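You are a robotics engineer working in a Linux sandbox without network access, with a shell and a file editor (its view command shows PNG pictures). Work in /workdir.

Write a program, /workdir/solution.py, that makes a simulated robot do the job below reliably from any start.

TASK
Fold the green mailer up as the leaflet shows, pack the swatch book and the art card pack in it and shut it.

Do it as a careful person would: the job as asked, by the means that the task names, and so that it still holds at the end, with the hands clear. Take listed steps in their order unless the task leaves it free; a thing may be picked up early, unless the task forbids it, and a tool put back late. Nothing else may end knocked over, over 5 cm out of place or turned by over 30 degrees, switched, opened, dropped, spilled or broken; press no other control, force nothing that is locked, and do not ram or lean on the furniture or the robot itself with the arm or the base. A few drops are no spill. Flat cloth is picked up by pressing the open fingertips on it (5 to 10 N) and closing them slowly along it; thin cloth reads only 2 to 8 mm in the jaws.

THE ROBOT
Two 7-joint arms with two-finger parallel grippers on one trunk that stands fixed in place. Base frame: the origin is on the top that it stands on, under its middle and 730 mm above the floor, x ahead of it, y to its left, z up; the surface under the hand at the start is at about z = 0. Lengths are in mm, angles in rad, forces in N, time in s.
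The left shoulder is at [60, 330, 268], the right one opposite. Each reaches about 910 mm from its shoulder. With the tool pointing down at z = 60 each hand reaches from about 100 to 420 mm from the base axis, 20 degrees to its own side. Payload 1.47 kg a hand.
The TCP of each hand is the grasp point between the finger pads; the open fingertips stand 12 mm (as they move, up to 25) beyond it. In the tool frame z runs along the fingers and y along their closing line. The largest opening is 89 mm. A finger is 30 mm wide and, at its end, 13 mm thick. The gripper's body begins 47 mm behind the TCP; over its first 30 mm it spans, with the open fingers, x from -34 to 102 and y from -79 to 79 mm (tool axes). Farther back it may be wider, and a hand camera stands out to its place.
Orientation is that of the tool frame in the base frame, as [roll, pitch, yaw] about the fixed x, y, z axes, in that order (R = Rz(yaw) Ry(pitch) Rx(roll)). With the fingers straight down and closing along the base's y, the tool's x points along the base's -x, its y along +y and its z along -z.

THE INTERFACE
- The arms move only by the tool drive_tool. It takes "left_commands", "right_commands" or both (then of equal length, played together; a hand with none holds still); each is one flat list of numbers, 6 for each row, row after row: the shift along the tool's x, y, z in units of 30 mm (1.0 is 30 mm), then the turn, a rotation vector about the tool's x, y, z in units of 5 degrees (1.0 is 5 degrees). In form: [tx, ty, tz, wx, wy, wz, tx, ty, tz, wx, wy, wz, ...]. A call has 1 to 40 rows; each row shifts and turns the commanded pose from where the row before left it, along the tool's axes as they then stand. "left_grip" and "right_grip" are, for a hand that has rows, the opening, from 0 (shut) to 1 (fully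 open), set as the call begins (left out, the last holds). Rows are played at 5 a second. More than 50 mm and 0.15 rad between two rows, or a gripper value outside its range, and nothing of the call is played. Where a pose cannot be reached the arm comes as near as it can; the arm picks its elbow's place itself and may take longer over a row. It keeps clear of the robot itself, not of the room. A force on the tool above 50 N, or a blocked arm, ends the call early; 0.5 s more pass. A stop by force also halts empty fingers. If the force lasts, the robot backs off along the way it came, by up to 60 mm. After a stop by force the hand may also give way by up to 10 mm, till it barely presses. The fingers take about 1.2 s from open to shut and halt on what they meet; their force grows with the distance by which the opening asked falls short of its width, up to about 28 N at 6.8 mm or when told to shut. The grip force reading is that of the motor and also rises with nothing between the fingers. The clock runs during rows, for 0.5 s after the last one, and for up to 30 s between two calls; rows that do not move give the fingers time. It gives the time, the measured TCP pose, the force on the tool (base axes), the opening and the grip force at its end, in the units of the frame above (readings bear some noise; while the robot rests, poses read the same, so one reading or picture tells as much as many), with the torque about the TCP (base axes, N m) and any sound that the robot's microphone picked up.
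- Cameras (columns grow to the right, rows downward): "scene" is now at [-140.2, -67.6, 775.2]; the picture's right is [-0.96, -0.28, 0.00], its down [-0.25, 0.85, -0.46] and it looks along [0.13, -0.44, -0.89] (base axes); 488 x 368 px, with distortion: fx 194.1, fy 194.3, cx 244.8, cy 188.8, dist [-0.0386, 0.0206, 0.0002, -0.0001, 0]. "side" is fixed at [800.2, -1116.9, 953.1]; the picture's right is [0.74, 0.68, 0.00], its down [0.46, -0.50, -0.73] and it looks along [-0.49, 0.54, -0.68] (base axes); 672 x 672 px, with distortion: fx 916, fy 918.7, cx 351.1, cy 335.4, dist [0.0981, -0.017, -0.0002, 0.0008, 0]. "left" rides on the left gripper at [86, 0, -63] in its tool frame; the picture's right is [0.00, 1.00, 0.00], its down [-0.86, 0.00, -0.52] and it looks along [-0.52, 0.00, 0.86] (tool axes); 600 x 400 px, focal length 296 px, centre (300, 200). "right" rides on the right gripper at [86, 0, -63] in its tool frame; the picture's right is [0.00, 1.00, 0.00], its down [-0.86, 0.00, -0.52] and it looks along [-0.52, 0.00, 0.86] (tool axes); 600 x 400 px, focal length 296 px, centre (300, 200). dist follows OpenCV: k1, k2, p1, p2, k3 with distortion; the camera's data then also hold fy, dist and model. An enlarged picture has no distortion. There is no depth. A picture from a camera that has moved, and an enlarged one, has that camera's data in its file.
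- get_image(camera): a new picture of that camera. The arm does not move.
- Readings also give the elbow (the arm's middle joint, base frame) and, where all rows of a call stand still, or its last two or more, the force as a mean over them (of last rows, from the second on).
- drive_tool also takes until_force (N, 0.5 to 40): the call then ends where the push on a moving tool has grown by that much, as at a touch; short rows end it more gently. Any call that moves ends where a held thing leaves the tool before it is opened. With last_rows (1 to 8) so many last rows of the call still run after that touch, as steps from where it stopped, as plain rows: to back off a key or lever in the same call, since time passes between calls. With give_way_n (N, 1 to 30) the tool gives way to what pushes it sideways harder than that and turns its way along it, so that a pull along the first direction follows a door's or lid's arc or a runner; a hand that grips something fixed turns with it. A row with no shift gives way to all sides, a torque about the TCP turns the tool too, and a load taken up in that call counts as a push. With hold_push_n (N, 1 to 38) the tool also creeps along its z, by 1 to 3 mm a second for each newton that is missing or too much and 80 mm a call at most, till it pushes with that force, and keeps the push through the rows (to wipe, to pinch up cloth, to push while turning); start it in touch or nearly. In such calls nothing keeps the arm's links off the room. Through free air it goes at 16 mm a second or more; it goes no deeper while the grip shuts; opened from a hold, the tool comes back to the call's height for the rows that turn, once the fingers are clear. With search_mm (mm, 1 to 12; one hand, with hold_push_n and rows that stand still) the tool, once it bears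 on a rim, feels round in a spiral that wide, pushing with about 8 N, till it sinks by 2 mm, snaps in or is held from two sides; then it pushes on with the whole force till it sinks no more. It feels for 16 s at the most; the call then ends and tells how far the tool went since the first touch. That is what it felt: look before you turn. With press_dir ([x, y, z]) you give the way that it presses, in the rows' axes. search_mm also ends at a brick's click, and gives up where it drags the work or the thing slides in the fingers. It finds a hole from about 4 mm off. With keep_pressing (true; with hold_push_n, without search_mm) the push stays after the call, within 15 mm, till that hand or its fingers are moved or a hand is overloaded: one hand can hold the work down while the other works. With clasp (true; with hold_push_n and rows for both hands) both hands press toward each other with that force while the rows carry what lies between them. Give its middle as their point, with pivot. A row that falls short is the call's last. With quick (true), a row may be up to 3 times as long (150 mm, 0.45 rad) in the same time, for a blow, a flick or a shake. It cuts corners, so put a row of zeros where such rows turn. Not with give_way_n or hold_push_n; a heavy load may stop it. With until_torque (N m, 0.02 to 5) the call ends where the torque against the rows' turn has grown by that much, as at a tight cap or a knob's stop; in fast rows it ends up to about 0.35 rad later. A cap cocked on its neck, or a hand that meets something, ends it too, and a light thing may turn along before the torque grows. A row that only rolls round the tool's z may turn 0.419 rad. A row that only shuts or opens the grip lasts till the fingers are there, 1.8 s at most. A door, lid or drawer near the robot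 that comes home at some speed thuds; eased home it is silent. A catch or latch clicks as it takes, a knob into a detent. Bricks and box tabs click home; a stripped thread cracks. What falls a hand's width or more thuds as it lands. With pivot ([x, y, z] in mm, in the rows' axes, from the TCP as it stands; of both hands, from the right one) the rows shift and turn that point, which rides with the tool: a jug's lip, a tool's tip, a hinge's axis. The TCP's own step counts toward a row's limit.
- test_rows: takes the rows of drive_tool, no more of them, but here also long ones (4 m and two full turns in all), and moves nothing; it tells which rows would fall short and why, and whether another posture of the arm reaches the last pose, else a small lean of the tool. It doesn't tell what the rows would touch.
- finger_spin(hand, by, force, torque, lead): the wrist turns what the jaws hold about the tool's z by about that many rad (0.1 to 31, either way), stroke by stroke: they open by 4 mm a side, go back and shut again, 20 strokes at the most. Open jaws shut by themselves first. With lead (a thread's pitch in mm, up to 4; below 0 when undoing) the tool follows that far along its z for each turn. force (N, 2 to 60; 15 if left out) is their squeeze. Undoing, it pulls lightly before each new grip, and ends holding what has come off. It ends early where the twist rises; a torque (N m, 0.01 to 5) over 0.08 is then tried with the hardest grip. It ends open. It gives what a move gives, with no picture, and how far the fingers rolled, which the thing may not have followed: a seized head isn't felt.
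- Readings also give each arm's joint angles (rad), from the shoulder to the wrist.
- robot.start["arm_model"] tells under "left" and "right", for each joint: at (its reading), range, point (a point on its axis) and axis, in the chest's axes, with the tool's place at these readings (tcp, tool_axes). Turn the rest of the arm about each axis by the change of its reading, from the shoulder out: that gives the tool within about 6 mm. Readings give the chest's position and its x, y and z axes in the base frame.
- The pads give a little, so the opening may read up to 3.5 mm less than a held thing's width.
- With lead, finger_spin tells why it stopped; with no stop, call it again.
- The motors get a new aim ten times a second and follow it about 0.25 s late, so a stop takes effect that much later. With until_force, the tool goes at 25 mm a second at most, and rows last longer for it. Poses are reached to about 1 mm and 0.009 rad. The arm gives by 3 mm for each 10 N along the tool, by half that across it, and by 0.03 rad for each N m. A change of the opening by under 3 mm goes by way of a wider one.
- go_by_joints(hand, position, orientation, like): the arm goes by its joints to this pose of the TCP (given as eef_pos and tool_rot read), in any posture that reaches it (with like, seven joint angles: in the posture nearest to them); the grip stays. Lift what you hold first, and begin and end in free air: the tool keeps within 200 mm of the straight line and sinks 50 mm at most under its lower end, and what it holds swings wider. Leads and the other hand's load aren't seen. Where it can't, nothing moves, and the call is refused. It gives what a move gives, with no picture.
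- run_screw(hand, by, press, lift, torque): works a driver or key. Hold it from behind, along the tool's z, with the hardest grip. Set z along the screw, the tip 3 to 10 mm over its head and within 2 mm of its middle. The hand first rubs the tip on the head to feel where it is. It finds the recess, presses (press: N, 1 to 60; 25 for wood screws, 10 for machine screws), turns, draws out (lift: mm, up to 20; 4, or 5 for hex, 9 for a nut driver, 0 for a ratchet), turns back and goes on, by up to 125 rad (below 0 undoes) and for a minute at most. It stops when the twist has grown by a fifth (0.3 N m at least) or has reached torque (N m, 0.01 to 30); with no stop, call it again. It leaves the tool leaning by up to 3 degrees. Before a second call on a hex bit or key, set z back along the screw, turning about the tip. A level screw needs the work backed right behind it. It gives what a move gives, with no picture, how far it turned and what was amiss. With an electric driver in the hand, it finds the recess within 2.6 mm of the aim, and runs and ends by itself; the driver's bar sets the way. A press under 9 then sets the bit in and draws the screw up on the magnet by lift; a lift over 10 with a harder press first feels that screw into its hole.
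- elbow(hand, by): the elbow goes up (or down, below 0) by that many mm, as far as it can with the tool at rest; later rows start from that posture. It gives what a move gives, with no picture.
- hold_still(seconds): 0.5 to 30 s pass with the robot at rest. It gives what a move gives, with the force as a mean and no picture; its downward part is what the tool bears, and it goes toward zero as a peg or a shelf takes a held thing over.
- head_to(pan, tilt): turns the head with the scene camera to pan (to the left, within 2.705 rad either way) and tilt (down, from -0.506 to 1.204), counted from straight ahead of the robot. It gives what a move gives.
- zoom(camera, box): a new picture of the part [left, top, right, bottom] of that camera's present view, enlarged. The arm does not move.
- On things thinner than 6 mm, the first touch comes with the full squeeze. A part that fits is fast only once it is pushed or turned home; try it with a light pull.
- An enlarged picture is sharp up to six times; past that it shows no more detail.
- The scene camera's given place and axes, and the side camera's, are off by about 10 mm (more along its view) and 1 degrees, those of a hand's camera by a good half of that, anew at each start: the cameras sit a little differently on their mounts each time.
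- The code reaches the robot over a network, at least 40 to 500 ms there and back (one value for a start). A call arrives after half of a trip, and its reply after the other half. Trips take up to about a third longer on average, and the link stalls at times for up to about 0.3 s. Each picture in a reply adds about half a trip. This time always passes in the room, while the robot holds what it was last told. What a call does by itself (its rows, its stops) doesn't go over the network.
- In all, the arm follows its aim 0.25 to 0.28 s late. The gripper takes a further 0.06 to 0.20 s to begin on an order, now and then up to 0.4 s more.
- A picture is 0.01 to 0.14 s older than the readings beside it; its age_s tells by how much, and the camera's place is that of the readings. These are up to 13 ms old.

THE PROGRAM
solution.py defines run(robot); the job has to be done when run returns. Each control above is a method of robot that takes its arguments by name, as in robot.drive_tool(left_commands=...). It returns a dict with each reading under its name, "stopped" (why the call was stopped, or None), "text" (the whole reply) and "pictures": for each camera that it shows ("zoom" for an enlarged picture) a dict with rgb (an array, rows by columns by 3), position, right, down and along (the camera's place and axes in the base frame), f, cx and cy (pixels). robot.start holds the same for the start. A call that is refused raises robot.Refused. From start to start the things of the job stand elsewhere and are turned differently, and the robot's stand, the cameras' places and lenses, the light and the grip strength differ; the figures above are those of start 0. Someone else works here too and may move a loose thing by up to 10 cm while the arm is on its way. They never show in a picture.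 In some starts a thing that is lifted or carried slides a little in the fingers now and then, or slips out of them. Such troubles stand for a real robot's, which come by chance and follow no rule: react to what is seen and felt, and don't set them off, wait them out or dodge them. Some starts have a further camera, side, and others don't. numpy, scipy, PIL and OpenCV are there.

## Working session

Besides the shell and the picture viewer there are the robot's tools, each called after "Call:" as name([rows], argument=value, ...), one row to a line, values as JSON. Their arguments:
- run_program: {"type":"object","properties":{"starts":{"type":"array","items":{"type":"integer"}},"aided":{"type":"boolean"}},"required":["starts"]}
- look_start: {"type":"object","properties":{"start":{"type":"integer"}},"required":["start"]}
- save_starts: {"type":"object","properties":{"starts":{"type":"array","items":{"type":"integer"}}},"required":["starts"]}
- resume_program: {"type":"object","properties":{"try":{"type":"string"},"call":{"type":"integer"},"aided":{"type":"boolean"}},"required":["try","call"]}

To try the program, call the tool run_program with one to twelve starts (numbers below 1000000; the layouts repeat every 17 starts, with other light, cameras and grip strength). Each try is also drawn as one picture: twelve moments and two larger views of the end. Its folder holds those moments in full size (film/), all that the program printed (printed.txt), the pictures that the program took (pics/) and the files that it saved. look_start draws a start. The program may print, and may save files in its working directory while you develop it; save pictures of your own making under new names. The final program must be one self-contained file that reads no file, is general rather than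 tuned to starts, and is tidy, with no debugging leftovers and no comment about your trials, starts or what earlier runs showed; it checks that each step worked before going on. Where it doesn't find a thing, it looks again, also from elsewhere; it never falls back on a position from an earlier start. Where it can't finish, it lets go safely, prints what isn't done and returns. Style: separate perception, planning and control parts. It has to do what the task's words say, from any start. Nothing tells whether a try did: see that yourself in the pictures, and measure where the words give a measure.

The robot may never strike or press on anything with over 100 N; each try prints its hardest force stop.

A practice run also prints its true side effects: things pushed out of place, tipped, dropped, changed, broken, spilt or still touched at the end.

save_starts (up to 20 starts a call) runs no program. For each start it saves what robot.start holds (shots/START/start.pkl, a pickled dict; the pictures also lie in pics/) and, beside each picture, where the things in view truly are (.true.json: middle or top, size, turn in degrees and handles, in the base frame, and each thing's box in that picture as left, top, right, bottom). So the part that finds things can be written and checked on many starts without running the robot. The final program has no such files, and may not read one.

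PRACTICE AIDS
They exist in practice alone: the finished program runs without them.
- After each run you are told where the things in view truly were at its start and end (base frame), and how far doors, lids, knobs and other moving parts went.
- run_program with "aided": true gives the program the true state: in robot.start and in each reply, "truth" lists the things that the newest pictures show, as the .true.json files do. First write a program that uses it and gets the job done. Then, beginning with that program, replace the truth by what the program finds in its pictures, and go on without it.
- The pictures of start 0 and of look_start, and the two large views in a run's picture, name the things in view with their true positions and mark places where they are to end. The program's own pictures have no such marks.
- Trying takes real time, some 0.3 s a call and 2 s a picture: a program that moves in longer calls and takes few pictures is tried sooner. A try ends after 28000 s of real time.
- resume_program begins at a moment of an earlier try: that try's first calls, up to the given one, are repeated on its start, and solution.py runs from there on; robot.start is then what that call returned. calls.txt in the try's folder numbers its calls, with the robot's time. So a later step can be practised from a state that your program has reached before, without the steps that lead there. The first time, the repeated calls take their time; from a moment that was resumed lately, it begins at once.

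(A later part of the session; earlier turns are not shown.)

```bash
cd /workdir; cat src/50_steps.py dv/aided.py
```

```text
# ======================================================================================
# Control: the steps of the job
# ======================================================================================

class Packer:
    """Each step starts from what is seen, ends with the free hands on their perches, and looks at its result."""

    def __init__(self, robot):
        self.body = Body(robot)
        self.sight = Sight(self.body)
        self.hands = Hands(self.body, self.sight.obstacles)
        self.side, self.spoilt = 1, []

    @property
    def mailer(self):
        return self.sight.mailer

    def lay(self, strokes, side):
        return laid_out(strokes, self.mailer.frame, side)

    def at(self, tool, side):
        return self.mailer.frame @ mirrored(tool, side)

    def review(self, folds=None, frame=None, drift=6):
        """Perches the free hands and looks, with these folds and this place expected."""
        self.sight.expect(folds or {}, frame)
        for arm in sorted(ARM_NAME, key=lambda arm: arm * self.body.tool(arm)[1, 3]):
            if arm != self.hands.holder:
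                self.hands.perch(arm)
        self.sight.observe(drift)
        if self.hands.holder:
            self.hands.learn_hold(self.mailer.frame)

    def recover(self):
        """After trouble: frees both hands and looks at how things stand."""
        body, hands = self.body, self.hands
        for arm in sorted(ARM_NAME, key=lambda arm: arm == hands.holder):
            if ITEM_SIZE[1] - 6 < body.opening(arm) < ITEM_SIZE[1] + 4 and body.read(arm, "finger_force") > 5:
                with suppress(Trouble):
                    body.touch(arm, (20 - body.tool(arm)[2, 3]) * Z, 4)
            if body.tool(arm)[2, 3] < 280:
                hands.withdraw(arm)
        if self.mailer:
            self.review(drift=40)

    def demand(self, fold, low, high=180):
        if not low <= self.mailer.folds[fold] <= high:
            raise Trouble(f"the {fold} panel stands at {self.mailer.folds[fold]:.0f} degrees")

    # ---- making room -----------------------------------------------------------------

    def survey(self):
        for arm in sorted(ARM_NAME, key=lambda arm: abs(self.body.tool(arm)[1, 3])):
            self.hands.perch(arm)
        self.sight.survey()

    def make_room(self):
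        self.side, moves = plan_parking(self.mailer, self.sight.items)
        for name, spot in moves:
            self.carry_item(name, [spot, spot @ flat_pose(0, 0, 180)], into_box=False)

    def centre_blank(self):
        for _ in range(25):
            if is_at_station(self.mailer):
                return
            arm, way, frame = self.hands.best_way(drag_options(self.mailer.frame, self.sight.item_points()))
            self.hands.enter(arm, way, 0)
            if self.hands.land(arm, way[1]):
                self.body.shift(arm, -2 * Z)
                self.body.shift(arm, (way[2] - way[1])[:3, 3], step=12)
            self.hands.lift_off(arm)
            self.review(frame=frame, drift=40)
        raise Trouble("the blank does not follow the fingers")

    # ---- the long walls --------------------------------------------------------------

    def raise_front_wall(self):
        hands, body = self.hands, self.body
        side = arm = 1 if self.mailer.yaw > 90 else -1
        seat, spot = self.at(at_front_edge(7), side), self.at(BASE_PRESS, side)
        hands.enter(-arm, [moved(spot, 60 * Z), spot] + lifted_off(-arm, spot), 0)
        hands.enter(arm, [moved(seat, 70 * Z), seat] + whole_way(self.lay(front_lift(), side)), 0)
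        hands.land(arm, seat, 2, depth=2)
        level = (body.tool(arm)[2, 3] - seat[2, 3]) * Z
        hands.press(-arm, spot, 32)
        inward = self.mailer.frame[:3, 1]
        for gap in (-3, -6, -9, -12):
            body.move(arm, moved(self.at(at_front_edge(gap), side), level), 3)
            if -body.force(arm) @ inward > 4:
                break
        else:
            raise Trouble("the finger did not meet the edge of the front wall")
        felt = (body.tool(arm) - self.at(at_front_edge(0), side))[:3, 3] @ inward * inward
        hands.play(arm, laid_out(front_lift(), moved(self.mailer.frame, level + felt), side))
        hands.lift_off(-arm)
        self.review({"front": 76})
        self.demand("front", 62)

    def crease_back_wall(self):
        hands, side = self.hands, self.side
        goal = station(*SWING_STATION, side)
        hands.take_wall(-side, self.mailer, SWING_GRIP, whole_way(laid_out(base_swing(SWING_GRIP), goal, side)))
        hands.carry(goal, 90)
        self.review({"front": 90}, goal)
        spot = self.at(BACK_PRESS, side)
        up, halfway, down = self.lay(base_swing(mirrored(hands.grip, side)), side)
        hands.enter(side, [moved(spot, 60 * Z), spot] + whole_way(self.lay(off_back_wall(), side)), 0)
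        hands.press(side, spot, 20)
        hands.play(-side, [up, halfway])
        hands.play(side, self.lay(off_back_wall(), side))
        hands.play(-side, [down])
        hands.leave_wall()
        self.review({"front": 43, "back": 31}, hands.place @ flat_pose(0, 16, 0), drift=10)
        self.demand("back", 18)

    def stand_walls(self):
        hands, side = self.hands, self.side
        spot = self.at(FLAP_PRESS, side)
        hands.enter(-side, low_approach(-side, spot), 0)
        self.body.move(-side, low_approach(-side, spot)[:3])
        hands.press(-side, spot, 28)
        if self.mailer.folds["back"] < 76:
            easy, hard, out = (self.lay(part, side) for part in back_push(self.mailer.folds))
            hands.enter(side, whole_way(easy + hard + out), 0)
            hands.play(side, easy)
            for tool in whole_way(hard):
                self.body.move(side, tool, 4)
                if self.body.force(side)[2] > 33:
                    break
            hands.play(side, out)
            self.sight.expect({"back": 85})
        hands.work(side, self.lay(front_push(self.mailer.folds["front"]), side))
        self.body.move(-side, low_approach(-side, spot)[2::-1])
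        self.review({"front": 76}, drift=10)
        self.demand("back", 73)
        self.demand("front", 66)

    # ---- the sides -------------------------------------------------------------------

    def hold_at(self, place, side, wall=88):
        """Has the hand opposite to a side hold the mailer at a station."""
        hands, goal = self.hands, station(*place, side)
        if hands.holder == side:
            self.put_down(MAIN_STATION, side)
        if hands.holder is None:
            rolling = station(*SIDE_STATION, side)
            ahead = [held(frame, angle, mirrored(HOLDING_GRIP, side)) for frame, angle in (
                (goal, wall), (goal, 80), (rolling, 88), (tipped(rolling, side, True), 88), (rolling, 88),
                (station(*MAIN_STATION, side), 88))]
            hands.take_wall(-side, self.mailer, HOLDING_GRIP, ahead)
        hands.carry(goal, wall)
        self.review({"front": wall}, goal)

    def put_down(self, place, side):
        goal = station(*place, side)
        self.hands.carry(goal, 87)
        self.hands.leave_wall()
        self.review({"front": 84}, goal)

    def is_locked(self, side):
        return self.mailer.folds[sided("outer", side)] > 75

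    def fold_ears(self, side):
        hands, first = self.hands, not self.is_locked(-side)
        back_ear, front_ear = sided("back ear", side), sided("front ear", side)
        self.hold_at(EAR_STATION, side, 104 if first else 86)
        wall = 80 if first else 84
        back, front = self.lay(back_ear_push(), side), self.lay(front_ear_push(wall), side)
        hands.enter(side, whole_way(back + front), 0)
        hands.play(side, back)
        hands.carry(hands.place, wall)
        hands.play(side, front)
        hands.carry(hands.place, 88)
        self.review({"front": 88, back_ear: 89, front_ear: 89})
        self.demand(back_ear, 72)
        self.demand(front_ear, 72)

    def roll_side(self, side):
        hands = self.hands
        self.hold_at(SIDE_STATION, side)
        beside, under, roll = (self.lay(part, side) for part in side_roll())
        place, rim = hands.place, self.at(RIM_PRESS, side)
        hands.enter(side, whole_way(beside + under + roll) + [rim], 0)
        hands.play(side, beside)
        hands.carry(tipped(place, side, not self.is_locked(-side)))
        hands.play(side, under)
        hands.carry(place)
        clicks = self.body.clicks
        hands.play(side, roll)
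        hands.land(side, rim)
        hands.bear_down(side, 28, 5)
        self.body.move(side, moved(rim, 60 * Z))
        self.review({sided(name, side): 90 for name in ("outer", "top", "inner")})
        self.demand(sided("outer", side), 78)
        if self.body.clicks < clicks + 2:
            raise Trouble("the tabs did not click into their slots")

    # ---- the things ------------------------------------------------------------------

    def pick_up(self, name, grasp, later):
        """Looks at the thing again on the way down, and closes the fingers on it."""
        body, sight, arm = self.body, self.sight, grasp.arm
        self.hands.enter(arm, low_approach(arm, grasp.pick(sight.items[name])) + later, PICK_OPENING)
        for stage in (slice(1, 3), slice(2, 4)):
            sight.look_at_item(name, arm)
            body.move(arm, low_approach(arm, grasp.pick(sight.items[name]))[stage], opening=PICK_OPENING)
        body.grip(arm, 0)
        if abs(body.opening(arm) - ITEM_SIZE[1]) > 6:
            raise Trouble(f"the fingers did not close on the {name}")

    def set_down(self, arm, tool, play):
        """Lowers the held thing till it stands, and opens the fingers by `play`."""
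        self.body.move(arm, [raised(tool, self.body.aim[arm][2, 3]), moved(tool, 8 * Z)], 12, loaded=True)
        self.body.touch(arm, -12 * Z, 4)
        self.body.grip(arm, ITEM_SIZE[1] + play)

    def carry_item(self, name, goals, into_box):
        body, sight = self.body, self.sight
        grasp, goal = plan_carrying(sight.items[name], goals, into_box, sight.obstacles(name),
                                    self.hands.quality, self.spoilt)
        arm, put = grasp.arm, goal @ grasp.holding()
        self.spoilt.append(grasp)
        self.pick_up(name, grasp, carrying_way(grasp.pick(sight.items[name]), put, into_box)
                     + [put] + way_off(arm, put, into_box))
        try:
            body.move(arm, carrying_way(body.aim[arm], put, into_box), 20, loaded=True)
            put = goal @ sight.look_at_held(name, arm, grasp.holding())
            self.set_down(arm, put, 5 if into_box else 14)
        finally:
            under = body.tool(arm) @ inv(grasp.holding())
            sight.items[name] = flat_pose(*under[:2, 3], bearing(under[:3, 0]))
        body.move(arm, way_off(arm, put, into_box))
        sight.look_at_item(name, arm)
        self.hands.perch(arm)
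        self.spoilt.clear()

    def pack(self, name, side):
        if self.hands.holder:
            self.put_down(MAIN_STATION, side)
        self.carry_item(name, [place_in_box(self.mailer.frame, side)], into_box=True)
        self.sight.packed[name] = inv(self.mailer.frame) @ self.sight.items.pop(name)
        self.review()

    # ---- the lid ---------------------------------------------------------------------

    def fold_tuck(self, side):
        self.hold_at(LID_STATION, side, 87)
        self.hands.work(side, self.lay(tuck_roll(self.mailer.folds), side))
        self.review({"tuck": 63})
        self.demand("tuck", 50)

    def fold_wing(self, side):
        self.hold_at(LID_STATION, side, 87)
        self.hands.work(side, self.lay(wing_fold(self.mailer.folds, 18), side))
        self.review({sided("wing", side): 91})
        self.demand(sided("wing", side), 84)

    def shut_lid(self, side):
        if self.hands.holder:
            self.put_down(SHUT_STATION, side)
        self.hands.work(side, self.lay(lid_shutting(self.mailer.folds), side))
        self.review({"back": 90, "lid": 82, "tuck": 90}, drift=15)
        self.demand("lid", 74)

    def press_lid(self, side):
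        spot = self.at(LID_PRESS, side)
        self.hands.enter(side, [moved(spot, 60 * Z), spot] + lifted_off(side, spot), 0)
        self.body.move(side, moved(spot, 30 * Z))
        self.body.touch(side, -40 * Z, 5)
        self.hands.bear_down(side, 25, 10)
        self.body.call("hold_still", seconds=5)
        self.body.shift(side, 14 * Z, step=0.7)
        self.hands.lift_off(side, 60)
        self.review({"lid": 88})
        self.demand("lid", 85)

    def steps(self):
        yield "find the mailer and the things", self.survey
        yield "put the things aside", self.make_room
        yield "bring the blank before the robot", self.centre_blank
        yield "raise the front wall", self.raise_front_wall
        yield "crease the back wall", self.crease_back_wall
        yield "stand the long walls up", self.stand_walls
        side = self.side
        for each in (side, -side):
            yield f"fold the {ARM_NAME[each]} ears in", partial(self.fold_ears, each)
            yield f"roll the {ARM_NAME[each]} side in", partial(self.roll_side, each)
        for name, each in zip(ITEMS, (1, -1)):
            yield f"pack the {name}", partial(self.pack, name, each)
        yield "fold the tuck flap", partial(self.fold_tuck, side)
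        for each in (side, -side):
            yield f"fold the {ARM_NAME[each]} wing", partial(self.fold_wing, each)
        yield "shut the lid", partial(self.shut_lid, side)
        yield "press the lid home", partial(self.press_lid, side)


import pickle, time, base64
TN={'front wall':'front','back wall':'back','lid':'lid','tuck flap':'tuck'}
for _a,_n in(('right','left'),('left','right')):
    TN.update({_a+' front ear':'front ear '+_n,_a+' back ear':'back ear '+_n,_a+' lid wing':'wing '+_n,_a+' outer wall':'outer '+_n,_a+' wall top':'top '+_n,_a+' inner wall':'inner '+_n})
def true_frame(tr):
    m=tr['green mailer']; a0=np.radians(m['yaw']); A=[(0,0)];B=[m['centre'][:2]]
    for n,l in {'front wall':(0,-54),'back wall':(0,54),'left outer wall':(-88.3,0),'right outer wall':(88.3,0)}.items():
        if n in tr: A.append(l);B.append(tr[n]['pivot'][:2])
    for s,n in((-1,'left'),(1,'right')):
        if all(abs(tr.get(n+k,{'now':9})['now'])<3 for k in(' outer wall',' wall top',' inner wall')):
            A+=[(s*186.05,0),(s*156.1,0),(s*149.3,0)];B+=[tr[n+' inner wall']['centre'][:2],tr[n+' inner wall']['pivot'][:2],tr[n+' wall top']['pivot'][:2]]
    A=np.array(A,float);B=np.array(B,float); a,bb=A-A.mean(0),B-B.mean(0); k=2500
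    th=np.degrees(np.arctan2((a[:,0]*bb[:,1]-a[:,1]*bb[:,0]).sum()+k*np.sin(a0),(a*bb).sum()+k*np.cos(a0)))
    return flat_pose(*(B.mean(0)-turn(Z,th)[:2,:2]@A.mean(0)),th)
def short(n): return ''.join(w[0] for w in n.split()) if ' ' in n else n[:2]
def show(m): return f"({m.centre[0]:.0f},{m.centre[1]:.0f},{m.yaw:.0f}) "+' '.join(f"{short(n)}{a:.0f}" for n,a in m.folds.items() if abs(a)>2)
class Rec:
    """wraps the robot: counts calls, keeps truth and pictures"""
    def __init__(s,robot):
        s.r=robot; s.start=robot.start; s.Refused=robot.Refused; s.n=0; s.truth={}; s.fresh={}; s.V=[]; s.log=[]; s.hard=0; s.step=''; s.T={}
    def __getattr__(s,name):
        def f(**kw):
            s.n+=1; t0=time.time(); rep=getattr(s.r,name)(**kw); s.T[name]=s.T.get(name,0)+time.time()-t0
            if rep.get('pictures') and 'truth' in rep:
                t=rep['truth']; t=t['things'] if isinstance(t,dict) else t
                t={x['name'].replace('green mailer ',''):x for x in t}; s.truth.update(t); s.fresh.update(t)
            if name in('drive_tool','go_by_joints'):
                s.hard=max(s.hard,*(norm(rep[a+'_ft_force']) for a in('left','right')))
                a='left' if 'left_commands' in kw or kw.get('hand')=='left' else 'right'
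                s.log.append(f"{s.n} {s.step[:14]} {name[:5]} {a[0]} p{np.round(rep[a+'_eef_pos']).astype(int).tolist()} w{rep[a+'_width']:.0f} F{np.round(rep['left_ft_force']).astype(int).tolist()}{np.round(rep['right_ft_force']).astype(int).tolist()} {(rep['stopped'] or '')[:60]} {' '.join(l for l in rep['text'].splitlines() if l.startswith('heard') or 'short' in l)[:150]}")
            return rep
        return f
def recording(robot):
    R=Rec(robot); p=Packer(R); b=p.body; raw=b.view; R.events=[]
    def view(camera,picture):
        pic=dict(picture); pic['rgb']=cv2.imencode('.png',np.asarray(pic['rgb'],np.uint8))[1]
        R.V.append(dict(camera=camera,picture=pic,reading={k:v for k,v in b.reading.items() if k not in('pictures','text','truth')},call=R.n)); return raw(camera,picture)
    b.view=view
    def event(kind,first,**kw):
        sg=p.sight
        R.events.append(dict(kind=kind,step=R.step,views=list(range(first,len(R.V))),truth=dict(R.truth),fresh=list(R.fresh),holder=p.hands.holder,call=R.n,
            guess=sg.mailer and (sg.mailer.frame,dict(sg.mailer.folds)),changed=set(sg.changed),items=dict(sg.items),packed=dict(sg.packed),mounts={k:v.copy() for k,v in b.mounts.items()},**kw)); R.fresh={}
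    R.event=event
    return R,p
def true_item(t): return flat_pose(*t['centre'][:2],t['yaw'])
def true_mailer(tr): return Mailer(true_frame(tr),{TN[n]:t['now'] for n,t in tr.items() if n in TN})
def aid(R,p):
    sg,b=p.sight,p.body
    def take(fresh):
        tm=true_mailer({n:R.truth[n] for n in fresh if n in R.truth} if 'green mailer' in fresh else R.truth)
        sg.mailer=Mailer(tm.frame,{**(sg.mailer.folds if sg.mailer else dict.fromkeys(FOLDS,0.)),**tm.folds}); sg.changed=set()
    def survey():
        k=len(R.V)
        for pan,y in((0.9,480),(-0.9,-480),(0.0,0)): b.turn_head(pan); b.zoom('scene',np.array([160.,y,0]),330)
        for c in('left','right'): b.look(c)
        for arm in(1,-1):
            if all(n in R.truth for n in ITEMS): break
            p.hands.enter(-arm,[looking_poses((310,-300*arm,340),(150,-570*arm,0))[1]]); b.look(ARM_NAME[-arm]); p.hands.perch(-arm)
        fresh=list(R.fresh); R.event('survey',k); take(fresh); sg.items={n:true_item(R.truth[n]) for n in ITEMS}
    def observe(drift):
        k=len(R.V); sg.mailer_views(); fresh=list(R.fresh); R.event('observe',k,drift=drift); take(fresh)
    def look_at_item(name,arm):
        k=len(R.V); b.look(ARM_NAME[arm]); fresh=list(R.fresh); R.event('item',k,name=name,arm=arm)
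        if name in fresh:
            f=true_item(R.truth[name]); old=sg.items[name]
            sg.items[name]=f if f[:3,0]@old[:3,0]>0 else f@flat_pose(0,0,180)
    def look_at_held(name,arm,holding):
        k=len(R.V); b.look(ARM_NAME[arm]); R.event('held',k,name=name,arm=arm,holding=holding); return holding
    sg.survey,sg.observe,sg.look_at_item,sg.look_at_held=survey,observe,look_at_item,look_at_held
def get_state(p):
    sg,h,b=p.sight,p.hands,p.body
    return dict(m=sg.mailer and (sg.mailer.frame,sg.mailer.folds),items=sg.items,packed=sg.packed,side=p.side,h=(h.holder,h.grip,h.place),aim=b.aim,mounts=b.mounts,pan=b.head_pan,
        extra={k:v for k,v in vars(sg).items() if k not in('body','mailer','items','packed') and not callable(v)})
def set_state(p,s):
    sg,h,b=p.sight,p.hands,p.body
    sg.mailer=s['m'] and Mailer(*s['m']); sg.items,sg.packed,p.side=s['items'],s['packed'],s['side']; h.holder,h.grip,h.place=s['h']; b.mounts.update(s['mounts']); b.head_pan=s['pan']; vars(sg).update(s['extra'])
    for a in(1,-1):
        if norm((b.aim[a]-s['aim'][a])[:3,3])<4: b.aim[a]=s['aim'][a]
RESUME=None; TRIES=2; AID=True; STOP='zz'
def run(robot):
    R,p=recording(robot); t0=time.time(); states={}; first=0
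    if AID: aid(R,p)
    if RESUME: first,R.n,st=pickle.loads(base64.b64decode(RESUME)); set_state(p,st)
    try:
        for k,(name,f) in enumerate(p.steps()):
            if k<first: continue
            states[k]=pickle.dumps((k,R.n,get_state(p))); R.step=name
            for attempt in range(TRIES):
                R.hard=0; n0=R.n; err=''
                try:
                    if attempt: p.recover()
                    f()
                except Trouble as e: err='TROUBLE '+str(e)[:90]
                R.log.append(f"== {k} @{n0} {name[:22]} F{R.hard:.0f} {show(p.mailer) if p.mailer else ''} {err}")
                if not err: break
                print(k,err); k0=len(R.V)
                for c in('scene','left','right'): p.body.zoom(c,p.mailer.centre+30*Z,220)
                R.event('fail',k0)
                if R.truth: R.log.append('== true '+show(true_mailer(R.truth)))
            if err or name.startswith(STOP): break
        else: print('DONE',show(p.mailer))
    finally:
        pickle.dump(dict(V=R.V,events=R.events,states=states),open('rec.pkl','wb')); open('log.txt','w').write('\n'.join(R.log)+'\n'); print(f'{time.time()-t0:.0f}s {R.n} calls',{k:round(v) for k,v in R.T.items()})
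```

```bash
cd /workdir; ls runs | tail -30; sh lg 075 200; grep -n "roll the" runs/075_start6/log.txt | head -70
```

```text
068_start18
068_start19
068_start20
068_start21
068_start22
068_start23
068_start24
068_start25
068_start26
069_start6
070_start6
071_start0
071_start15
071_start5
071_start6
072_start6
073_start0
073_start15
073_start5
073_start6
074_start0
074_start15
074_start3
074_start4
074_start5
074_start6
075_start0
075_start4
075_start5
075_start6
runs/075_start0
0 @0 find the mailer and th F2 (239,-383,114)  
1 @14 put the things aside F1 (239,-383,114)  TROUBLE the left hand was stopped again and again
true (239,-383,114) 
1 @25 put the things aside F1 (239,-383,114)  TROUBLE the left arm has no clear way
true (239,-383,114) 
runs/075_start4
0 @0 find the mailer and th F1 (75,-149,-166)  
1 @14 put the things aside F2 (75,-149,-166)  
2 @29 bring the blank before F8 (187,-90,-178)  TROUBLE stopped in row 9 (right hand): the force on the tool passed its limit at 50 N (the reading
true (186,-67,-178) 
2 @66 bring the blank before F8 (193,-39,147)  TROUBLE the left hand was stopped again and again
true (193,-39,147) 
runs/075_start5
0 @0 find the mailer and th F1 (178,62,126)  
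1 @13 put the things aside F1 (178,62,126)  
2 @45 bring the blank before F11 (218,-7,102)  
3 @94 raise the front wall F29 (215,-7,104) fr71 
4 @119 crease the back wall F19 (264,121,90) fr44 ba31 
5 @146 stand the long walls u F25 (258,121,89) fr71 ba86 bel-20 
6 @178 fold the right ears in F5 (224,-23,128) fr88 ba74 bel-18 ber82 fer88 
7 @200 roll the right side in F31 (214,27,105) fr88 ba80 bel-17 ber83 fer88 or90 tr90 ir70 TROUBLE the tabs did not click into their slots
true (214,27,105) ir70 fr88 fer88 ber82 ba80 bel-17
7 @236 roll the right side in F16 (215,24,105) fr88 ba82 bel-17 ol3 ber83 fer88 or51 tr90 ir90 TROUBLE the outer right panel stands at 51 degrees
true (215,24,105) ir70 fr88 tr32 fer88 or51 ber83 ba82 ol3 bel-17
runs/075_start6
0 @0 find the mailer and th F1 (265,-9,92)  
1 @13 put the things aside F2 (265,-9,92)  
2 @29 bring the blank before F8 (222,5,93)  
3 @41 raise the front wall F33 (220,6,94) fr70 
4 @66 crease the back wall F21 (265,119,91) fr43 ba31 
5 @92 stand the long walls u F31 (259,119,89) fr70 ba84 bel-19 
6 @125 fold the right ears in F6 (224,-24,128) fr88 ba73 bel-17 ber80 fer88 
7 @147 roll the right side in F31 (214,29,105) fr88 ba77 bel-15 ber80 fer88 or41 tr90 ir90 TROUBLE the outer right panel stands at 41 degrees
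true (214,29,105) fer88 or41 fr88 ber80 bel-15 ba77
7 @182 roll the right side in F40 (214,28,105) fr88 ba76 bel-14 ber80 fer88 or50 tr90 ir90 TROUBLE the outer right panel stands at 50 degrees
true (214,28,105) fer88 ir68 tr31 or50 fr88 ber80 bel-14 ba76
122:148 roll the right drive l p[255, 92, 50] w3 F[0, 0, 1][0, 0, 0]  
123:151 roll the right go_by r p[341, -178, 130] w0 F[-1, 0, 1][1, 0, 1]  
124:152 roll the right drive r p[281, -210, 97] w0 F[-1, -1, 1][0, 0, 1]  
125:153 roll the right drive r p[283, -211, 29] w0 F[0, 0, 1][0, 0, 0]  
126:154 roll the right drive l p[254, 98, 61] w3 F[0, 0, 1][0, 0, 0]  
127:155 roll the right drive r p[274, -184, 29] w0 F[0, 1, 1][0, 0, 0]  
128:156 roll the right drive l p[255, 90, 50] w3 F[0, 1, 3][0, -1, 0]  
129:157 roll the right drive r p[243, -67, 126] w0 F[0, 1, 2][1, -1, -1]  
130:158 roll the right drive r p[251, -80, 128] w0 F[0, 0, 1][0, 0, -1]  
131:159 roll the right drive r p[255, -99, 125] w60 F[0, 1, 2][0, -1, 0]  
132:160 roll the right drive r p[240, -40, 88] w61 F[-2, 3, 8][1, -2, 3]  
133:161 roll the right drive r p[240, -40, 67] w57 F[0, -1, 1][0, 0, 4]  
134:162 roll the right drive r p[241, -40, 54] w44 F[2, -3, 2][-3, 3, 8]  
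135:163 roll the right drive r p[242, -42, 53] w40 F[3, -4, 1][-9, 4, 24]  
136:164 roll the right drive r p[242, -42, 52] w39 F[4, -3, -1][-10, 6, 26]  
137:165 roll the right drive r p[243, -43, 52] w37 F[4, -3, 0][-9, 7, 23]  
138:166 roll the right drive r p[243, -44, 52] w35 F[2, -3, 0][-7, 9, 20]  
139:167 roll the right drive r p[246, -47, 49] w17 F[2, -1, 2][0, -3, 17]  
140:168 roll the right drive r p[243, -49, 45] w30 F[0, -4, 1][0, 4, 0]  
141:169 roll the right drive r p[257, -45, 114] w30 F[1, 0, 1][0, 0, 0]  
142:170 roll the right drive r p[238, -48, 103] w0 F[0, 0, 2][0, 0, 0]  
143:171 roll the right drive r p[238, -50, 95] w0 F[0, 0, 1][-1, 0, 0] stopped in row 4 (right hand): the force on the tool changed 
144:172 roll the right drive r p[238, -50, 94] w0 F[1, 1, 0][-3, 0, 8]  
145:173 roll the right drive r p[239, -49, 94] w0 F[1, 1, 0][-7, -1, 15]  
146:174 roll the right drive r p[239, -47, 94] w0 F[2, 0, 0][-12, -2, 27]  
147:175 roll the right drive r p[239, -46, 93] w0 F[1, 0, 0][-12, -2, 28]  
148:176 roll the right drive r p[240, -51, 151] w0 F[0, 0, 1][0, 0, 0]  
149:177 roll the right go_by r p[359, -188, 381] w0 F[0, 0, 0][1, 0, 0]  
150:== 7 @147 roll the right side in F31 (214,29,105) fr88 ba77 bel-15 ber80 fer88 or41 tr90 ir90 TROUBLE the outer right panel stands at 41 degrees
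152:183 roll the right drive l p[256, 90, 50] w44 F[0, 0, 0][0, 0, 0]  
153:184 roll the right drive l p[254, 98, 125] w44 F[1, -1, 0][1, 0, 0]  
154:185 roll the right go_by l p[359, 188, 381] w44 F[0, 0, 0][0, 0, -1]  
155:189 roll the right drive l p[341, 178, 420] w44 F[-1, -1, 0][0, 0, -1]  
156:190 roll the right go_by l p[301, 115, 146] w44 F[0, 0, 0][-1, 1, 0]  
157:191 roll the right drive l p[300, 116, 131] w50 F[0, 1, 0][1, -1, 0]  
158:192 roll the right drive l p[259, 92, 49] w50 F[0, -1, -1][1, -1, 1]  
159:193 roll the right drive l p[259, 92, 49] w3 F[0, 0, 0][1, 0, 0]  
160:194 roll the right drive l p[255, 90, 50] w3 F[0, 0, 0][0, 0, 0]  
161:197 roll the right go_by r p[335, -174, 172] w0 F[0, 0, 1][0, 1, 1]  
162:198 roll the right drive r p[283, -212, 98] w0 F[0, 0, 0][0, 0, 0]  
163:199 roll the right drive r p[282, -213, 28] w0 F[-1, 0, 1][0, 0, 0]  
164:200 roll the right drive l p[253, 99, 59] w3 F[0, 0, 0][0, 0, -1]  
165:201 roll the right drive r p[274, -186, 29] w0 F[0, 1, 0][0, 0, 0]  
166:202 roll the right drive l p[255, 90, 50] w3 F[0, 0, 4][0, 0, 0]  
167:203 roll the right drive r p[244, -69, 126] w0 F[1, -2, 2][1, 0, -1]  
168:204 roll the right drive r p[253, -81, 127] w0 F[0, 0, 3][1, 0, 0]  
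169:205 roll the right drive r p[258, -99, 125] w60 F[1, -1, 3][0, 0, 1]  
170:206 roll the right drive r p[241, -41, 88] w60 F[0, 1, 4][0, 0, 1]  
171:207 roll the right drive r p[243, -47, 77] w62 F[0, 3, 5][-5, -17, 35]  
172:208 roll the right drive r p[244, -43, 53] w44 F[0, 3, 3][0, -1, 5]  
173:209 roll the right drive r p[245, -47, 48] w36 F[2, 0, 3][-6, -2, 14]  
174:210 roll the right drive r p[246, -48, 48] w36 F[1, 0, 3][-5, 1, 15]  
175:211 roll the right drive r p[246, -49, 48] w36 F[0, 0, 4][-4, 1, 15]  
176:212 roll the right drive r p[247, -49, 48] w36 F[2, -1, 4][-3, 1, 14]  
177:213 roll the right drive r p[246, -48, 48] w35 F[0, 0, 4][-2, 0, 13]  
178:214 roll the right drive r p[246, -49, 48] w35 F[1, -1, 3][-1, 1, 8]  
179:215 roll the right drive r p[258, -49, 113] w37 F[1, 2, 6][-1, 0, -3]  
180:216 roll the right drive r p[241, -52, 104] w36 F[-4, -2, 7][6, 1, -3]  
181:217 roll the right drive r p[241, -51, 81] w34 F[-3, -2, 4][3, 0, 0]  
182:218 roll the right drive r p[241, -51, 77] w34 F[-2, -2, 4][4, 0, 0]  
183:219 roll the right drive r p[241, -51, 73] w33 F[-3, -1, 4][3, 0, -1]  
184:220 roll the right drive r p[242, -52, 70] w33 F[-3, 0, 6][2, 1, 0]  
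185:221 roll the right drive r p[242, -52, 65] w33 F[-4, 1, 9][3, 0, 1]  
186:222 roll the right drive r p[241, -52, 63] w33 F[-5, 0, 9][4, 1, 1]  
187:223 roll the right drive r p[238, -54, 148] w30 F[-1, 1, 0][-1, 0, -1] stopped in row 3 (right hand): the held thing left the tool; 
188:224 roll the right drive r p[240, -52, 150] w30 F[0, 0, 0][0, 0, 0]  
189:225 roll the right go_by r p[359, -188, 381] w30 F[-1, 1, 0][0, 0, -1]  
190:== 7 @182 roll the right side in F40 (214,28,105) fr88 ba76 bel-14 ber80 fer88 or50 tr90 ir90 TROUBLE the outer right panel stands at 50 degrees
```

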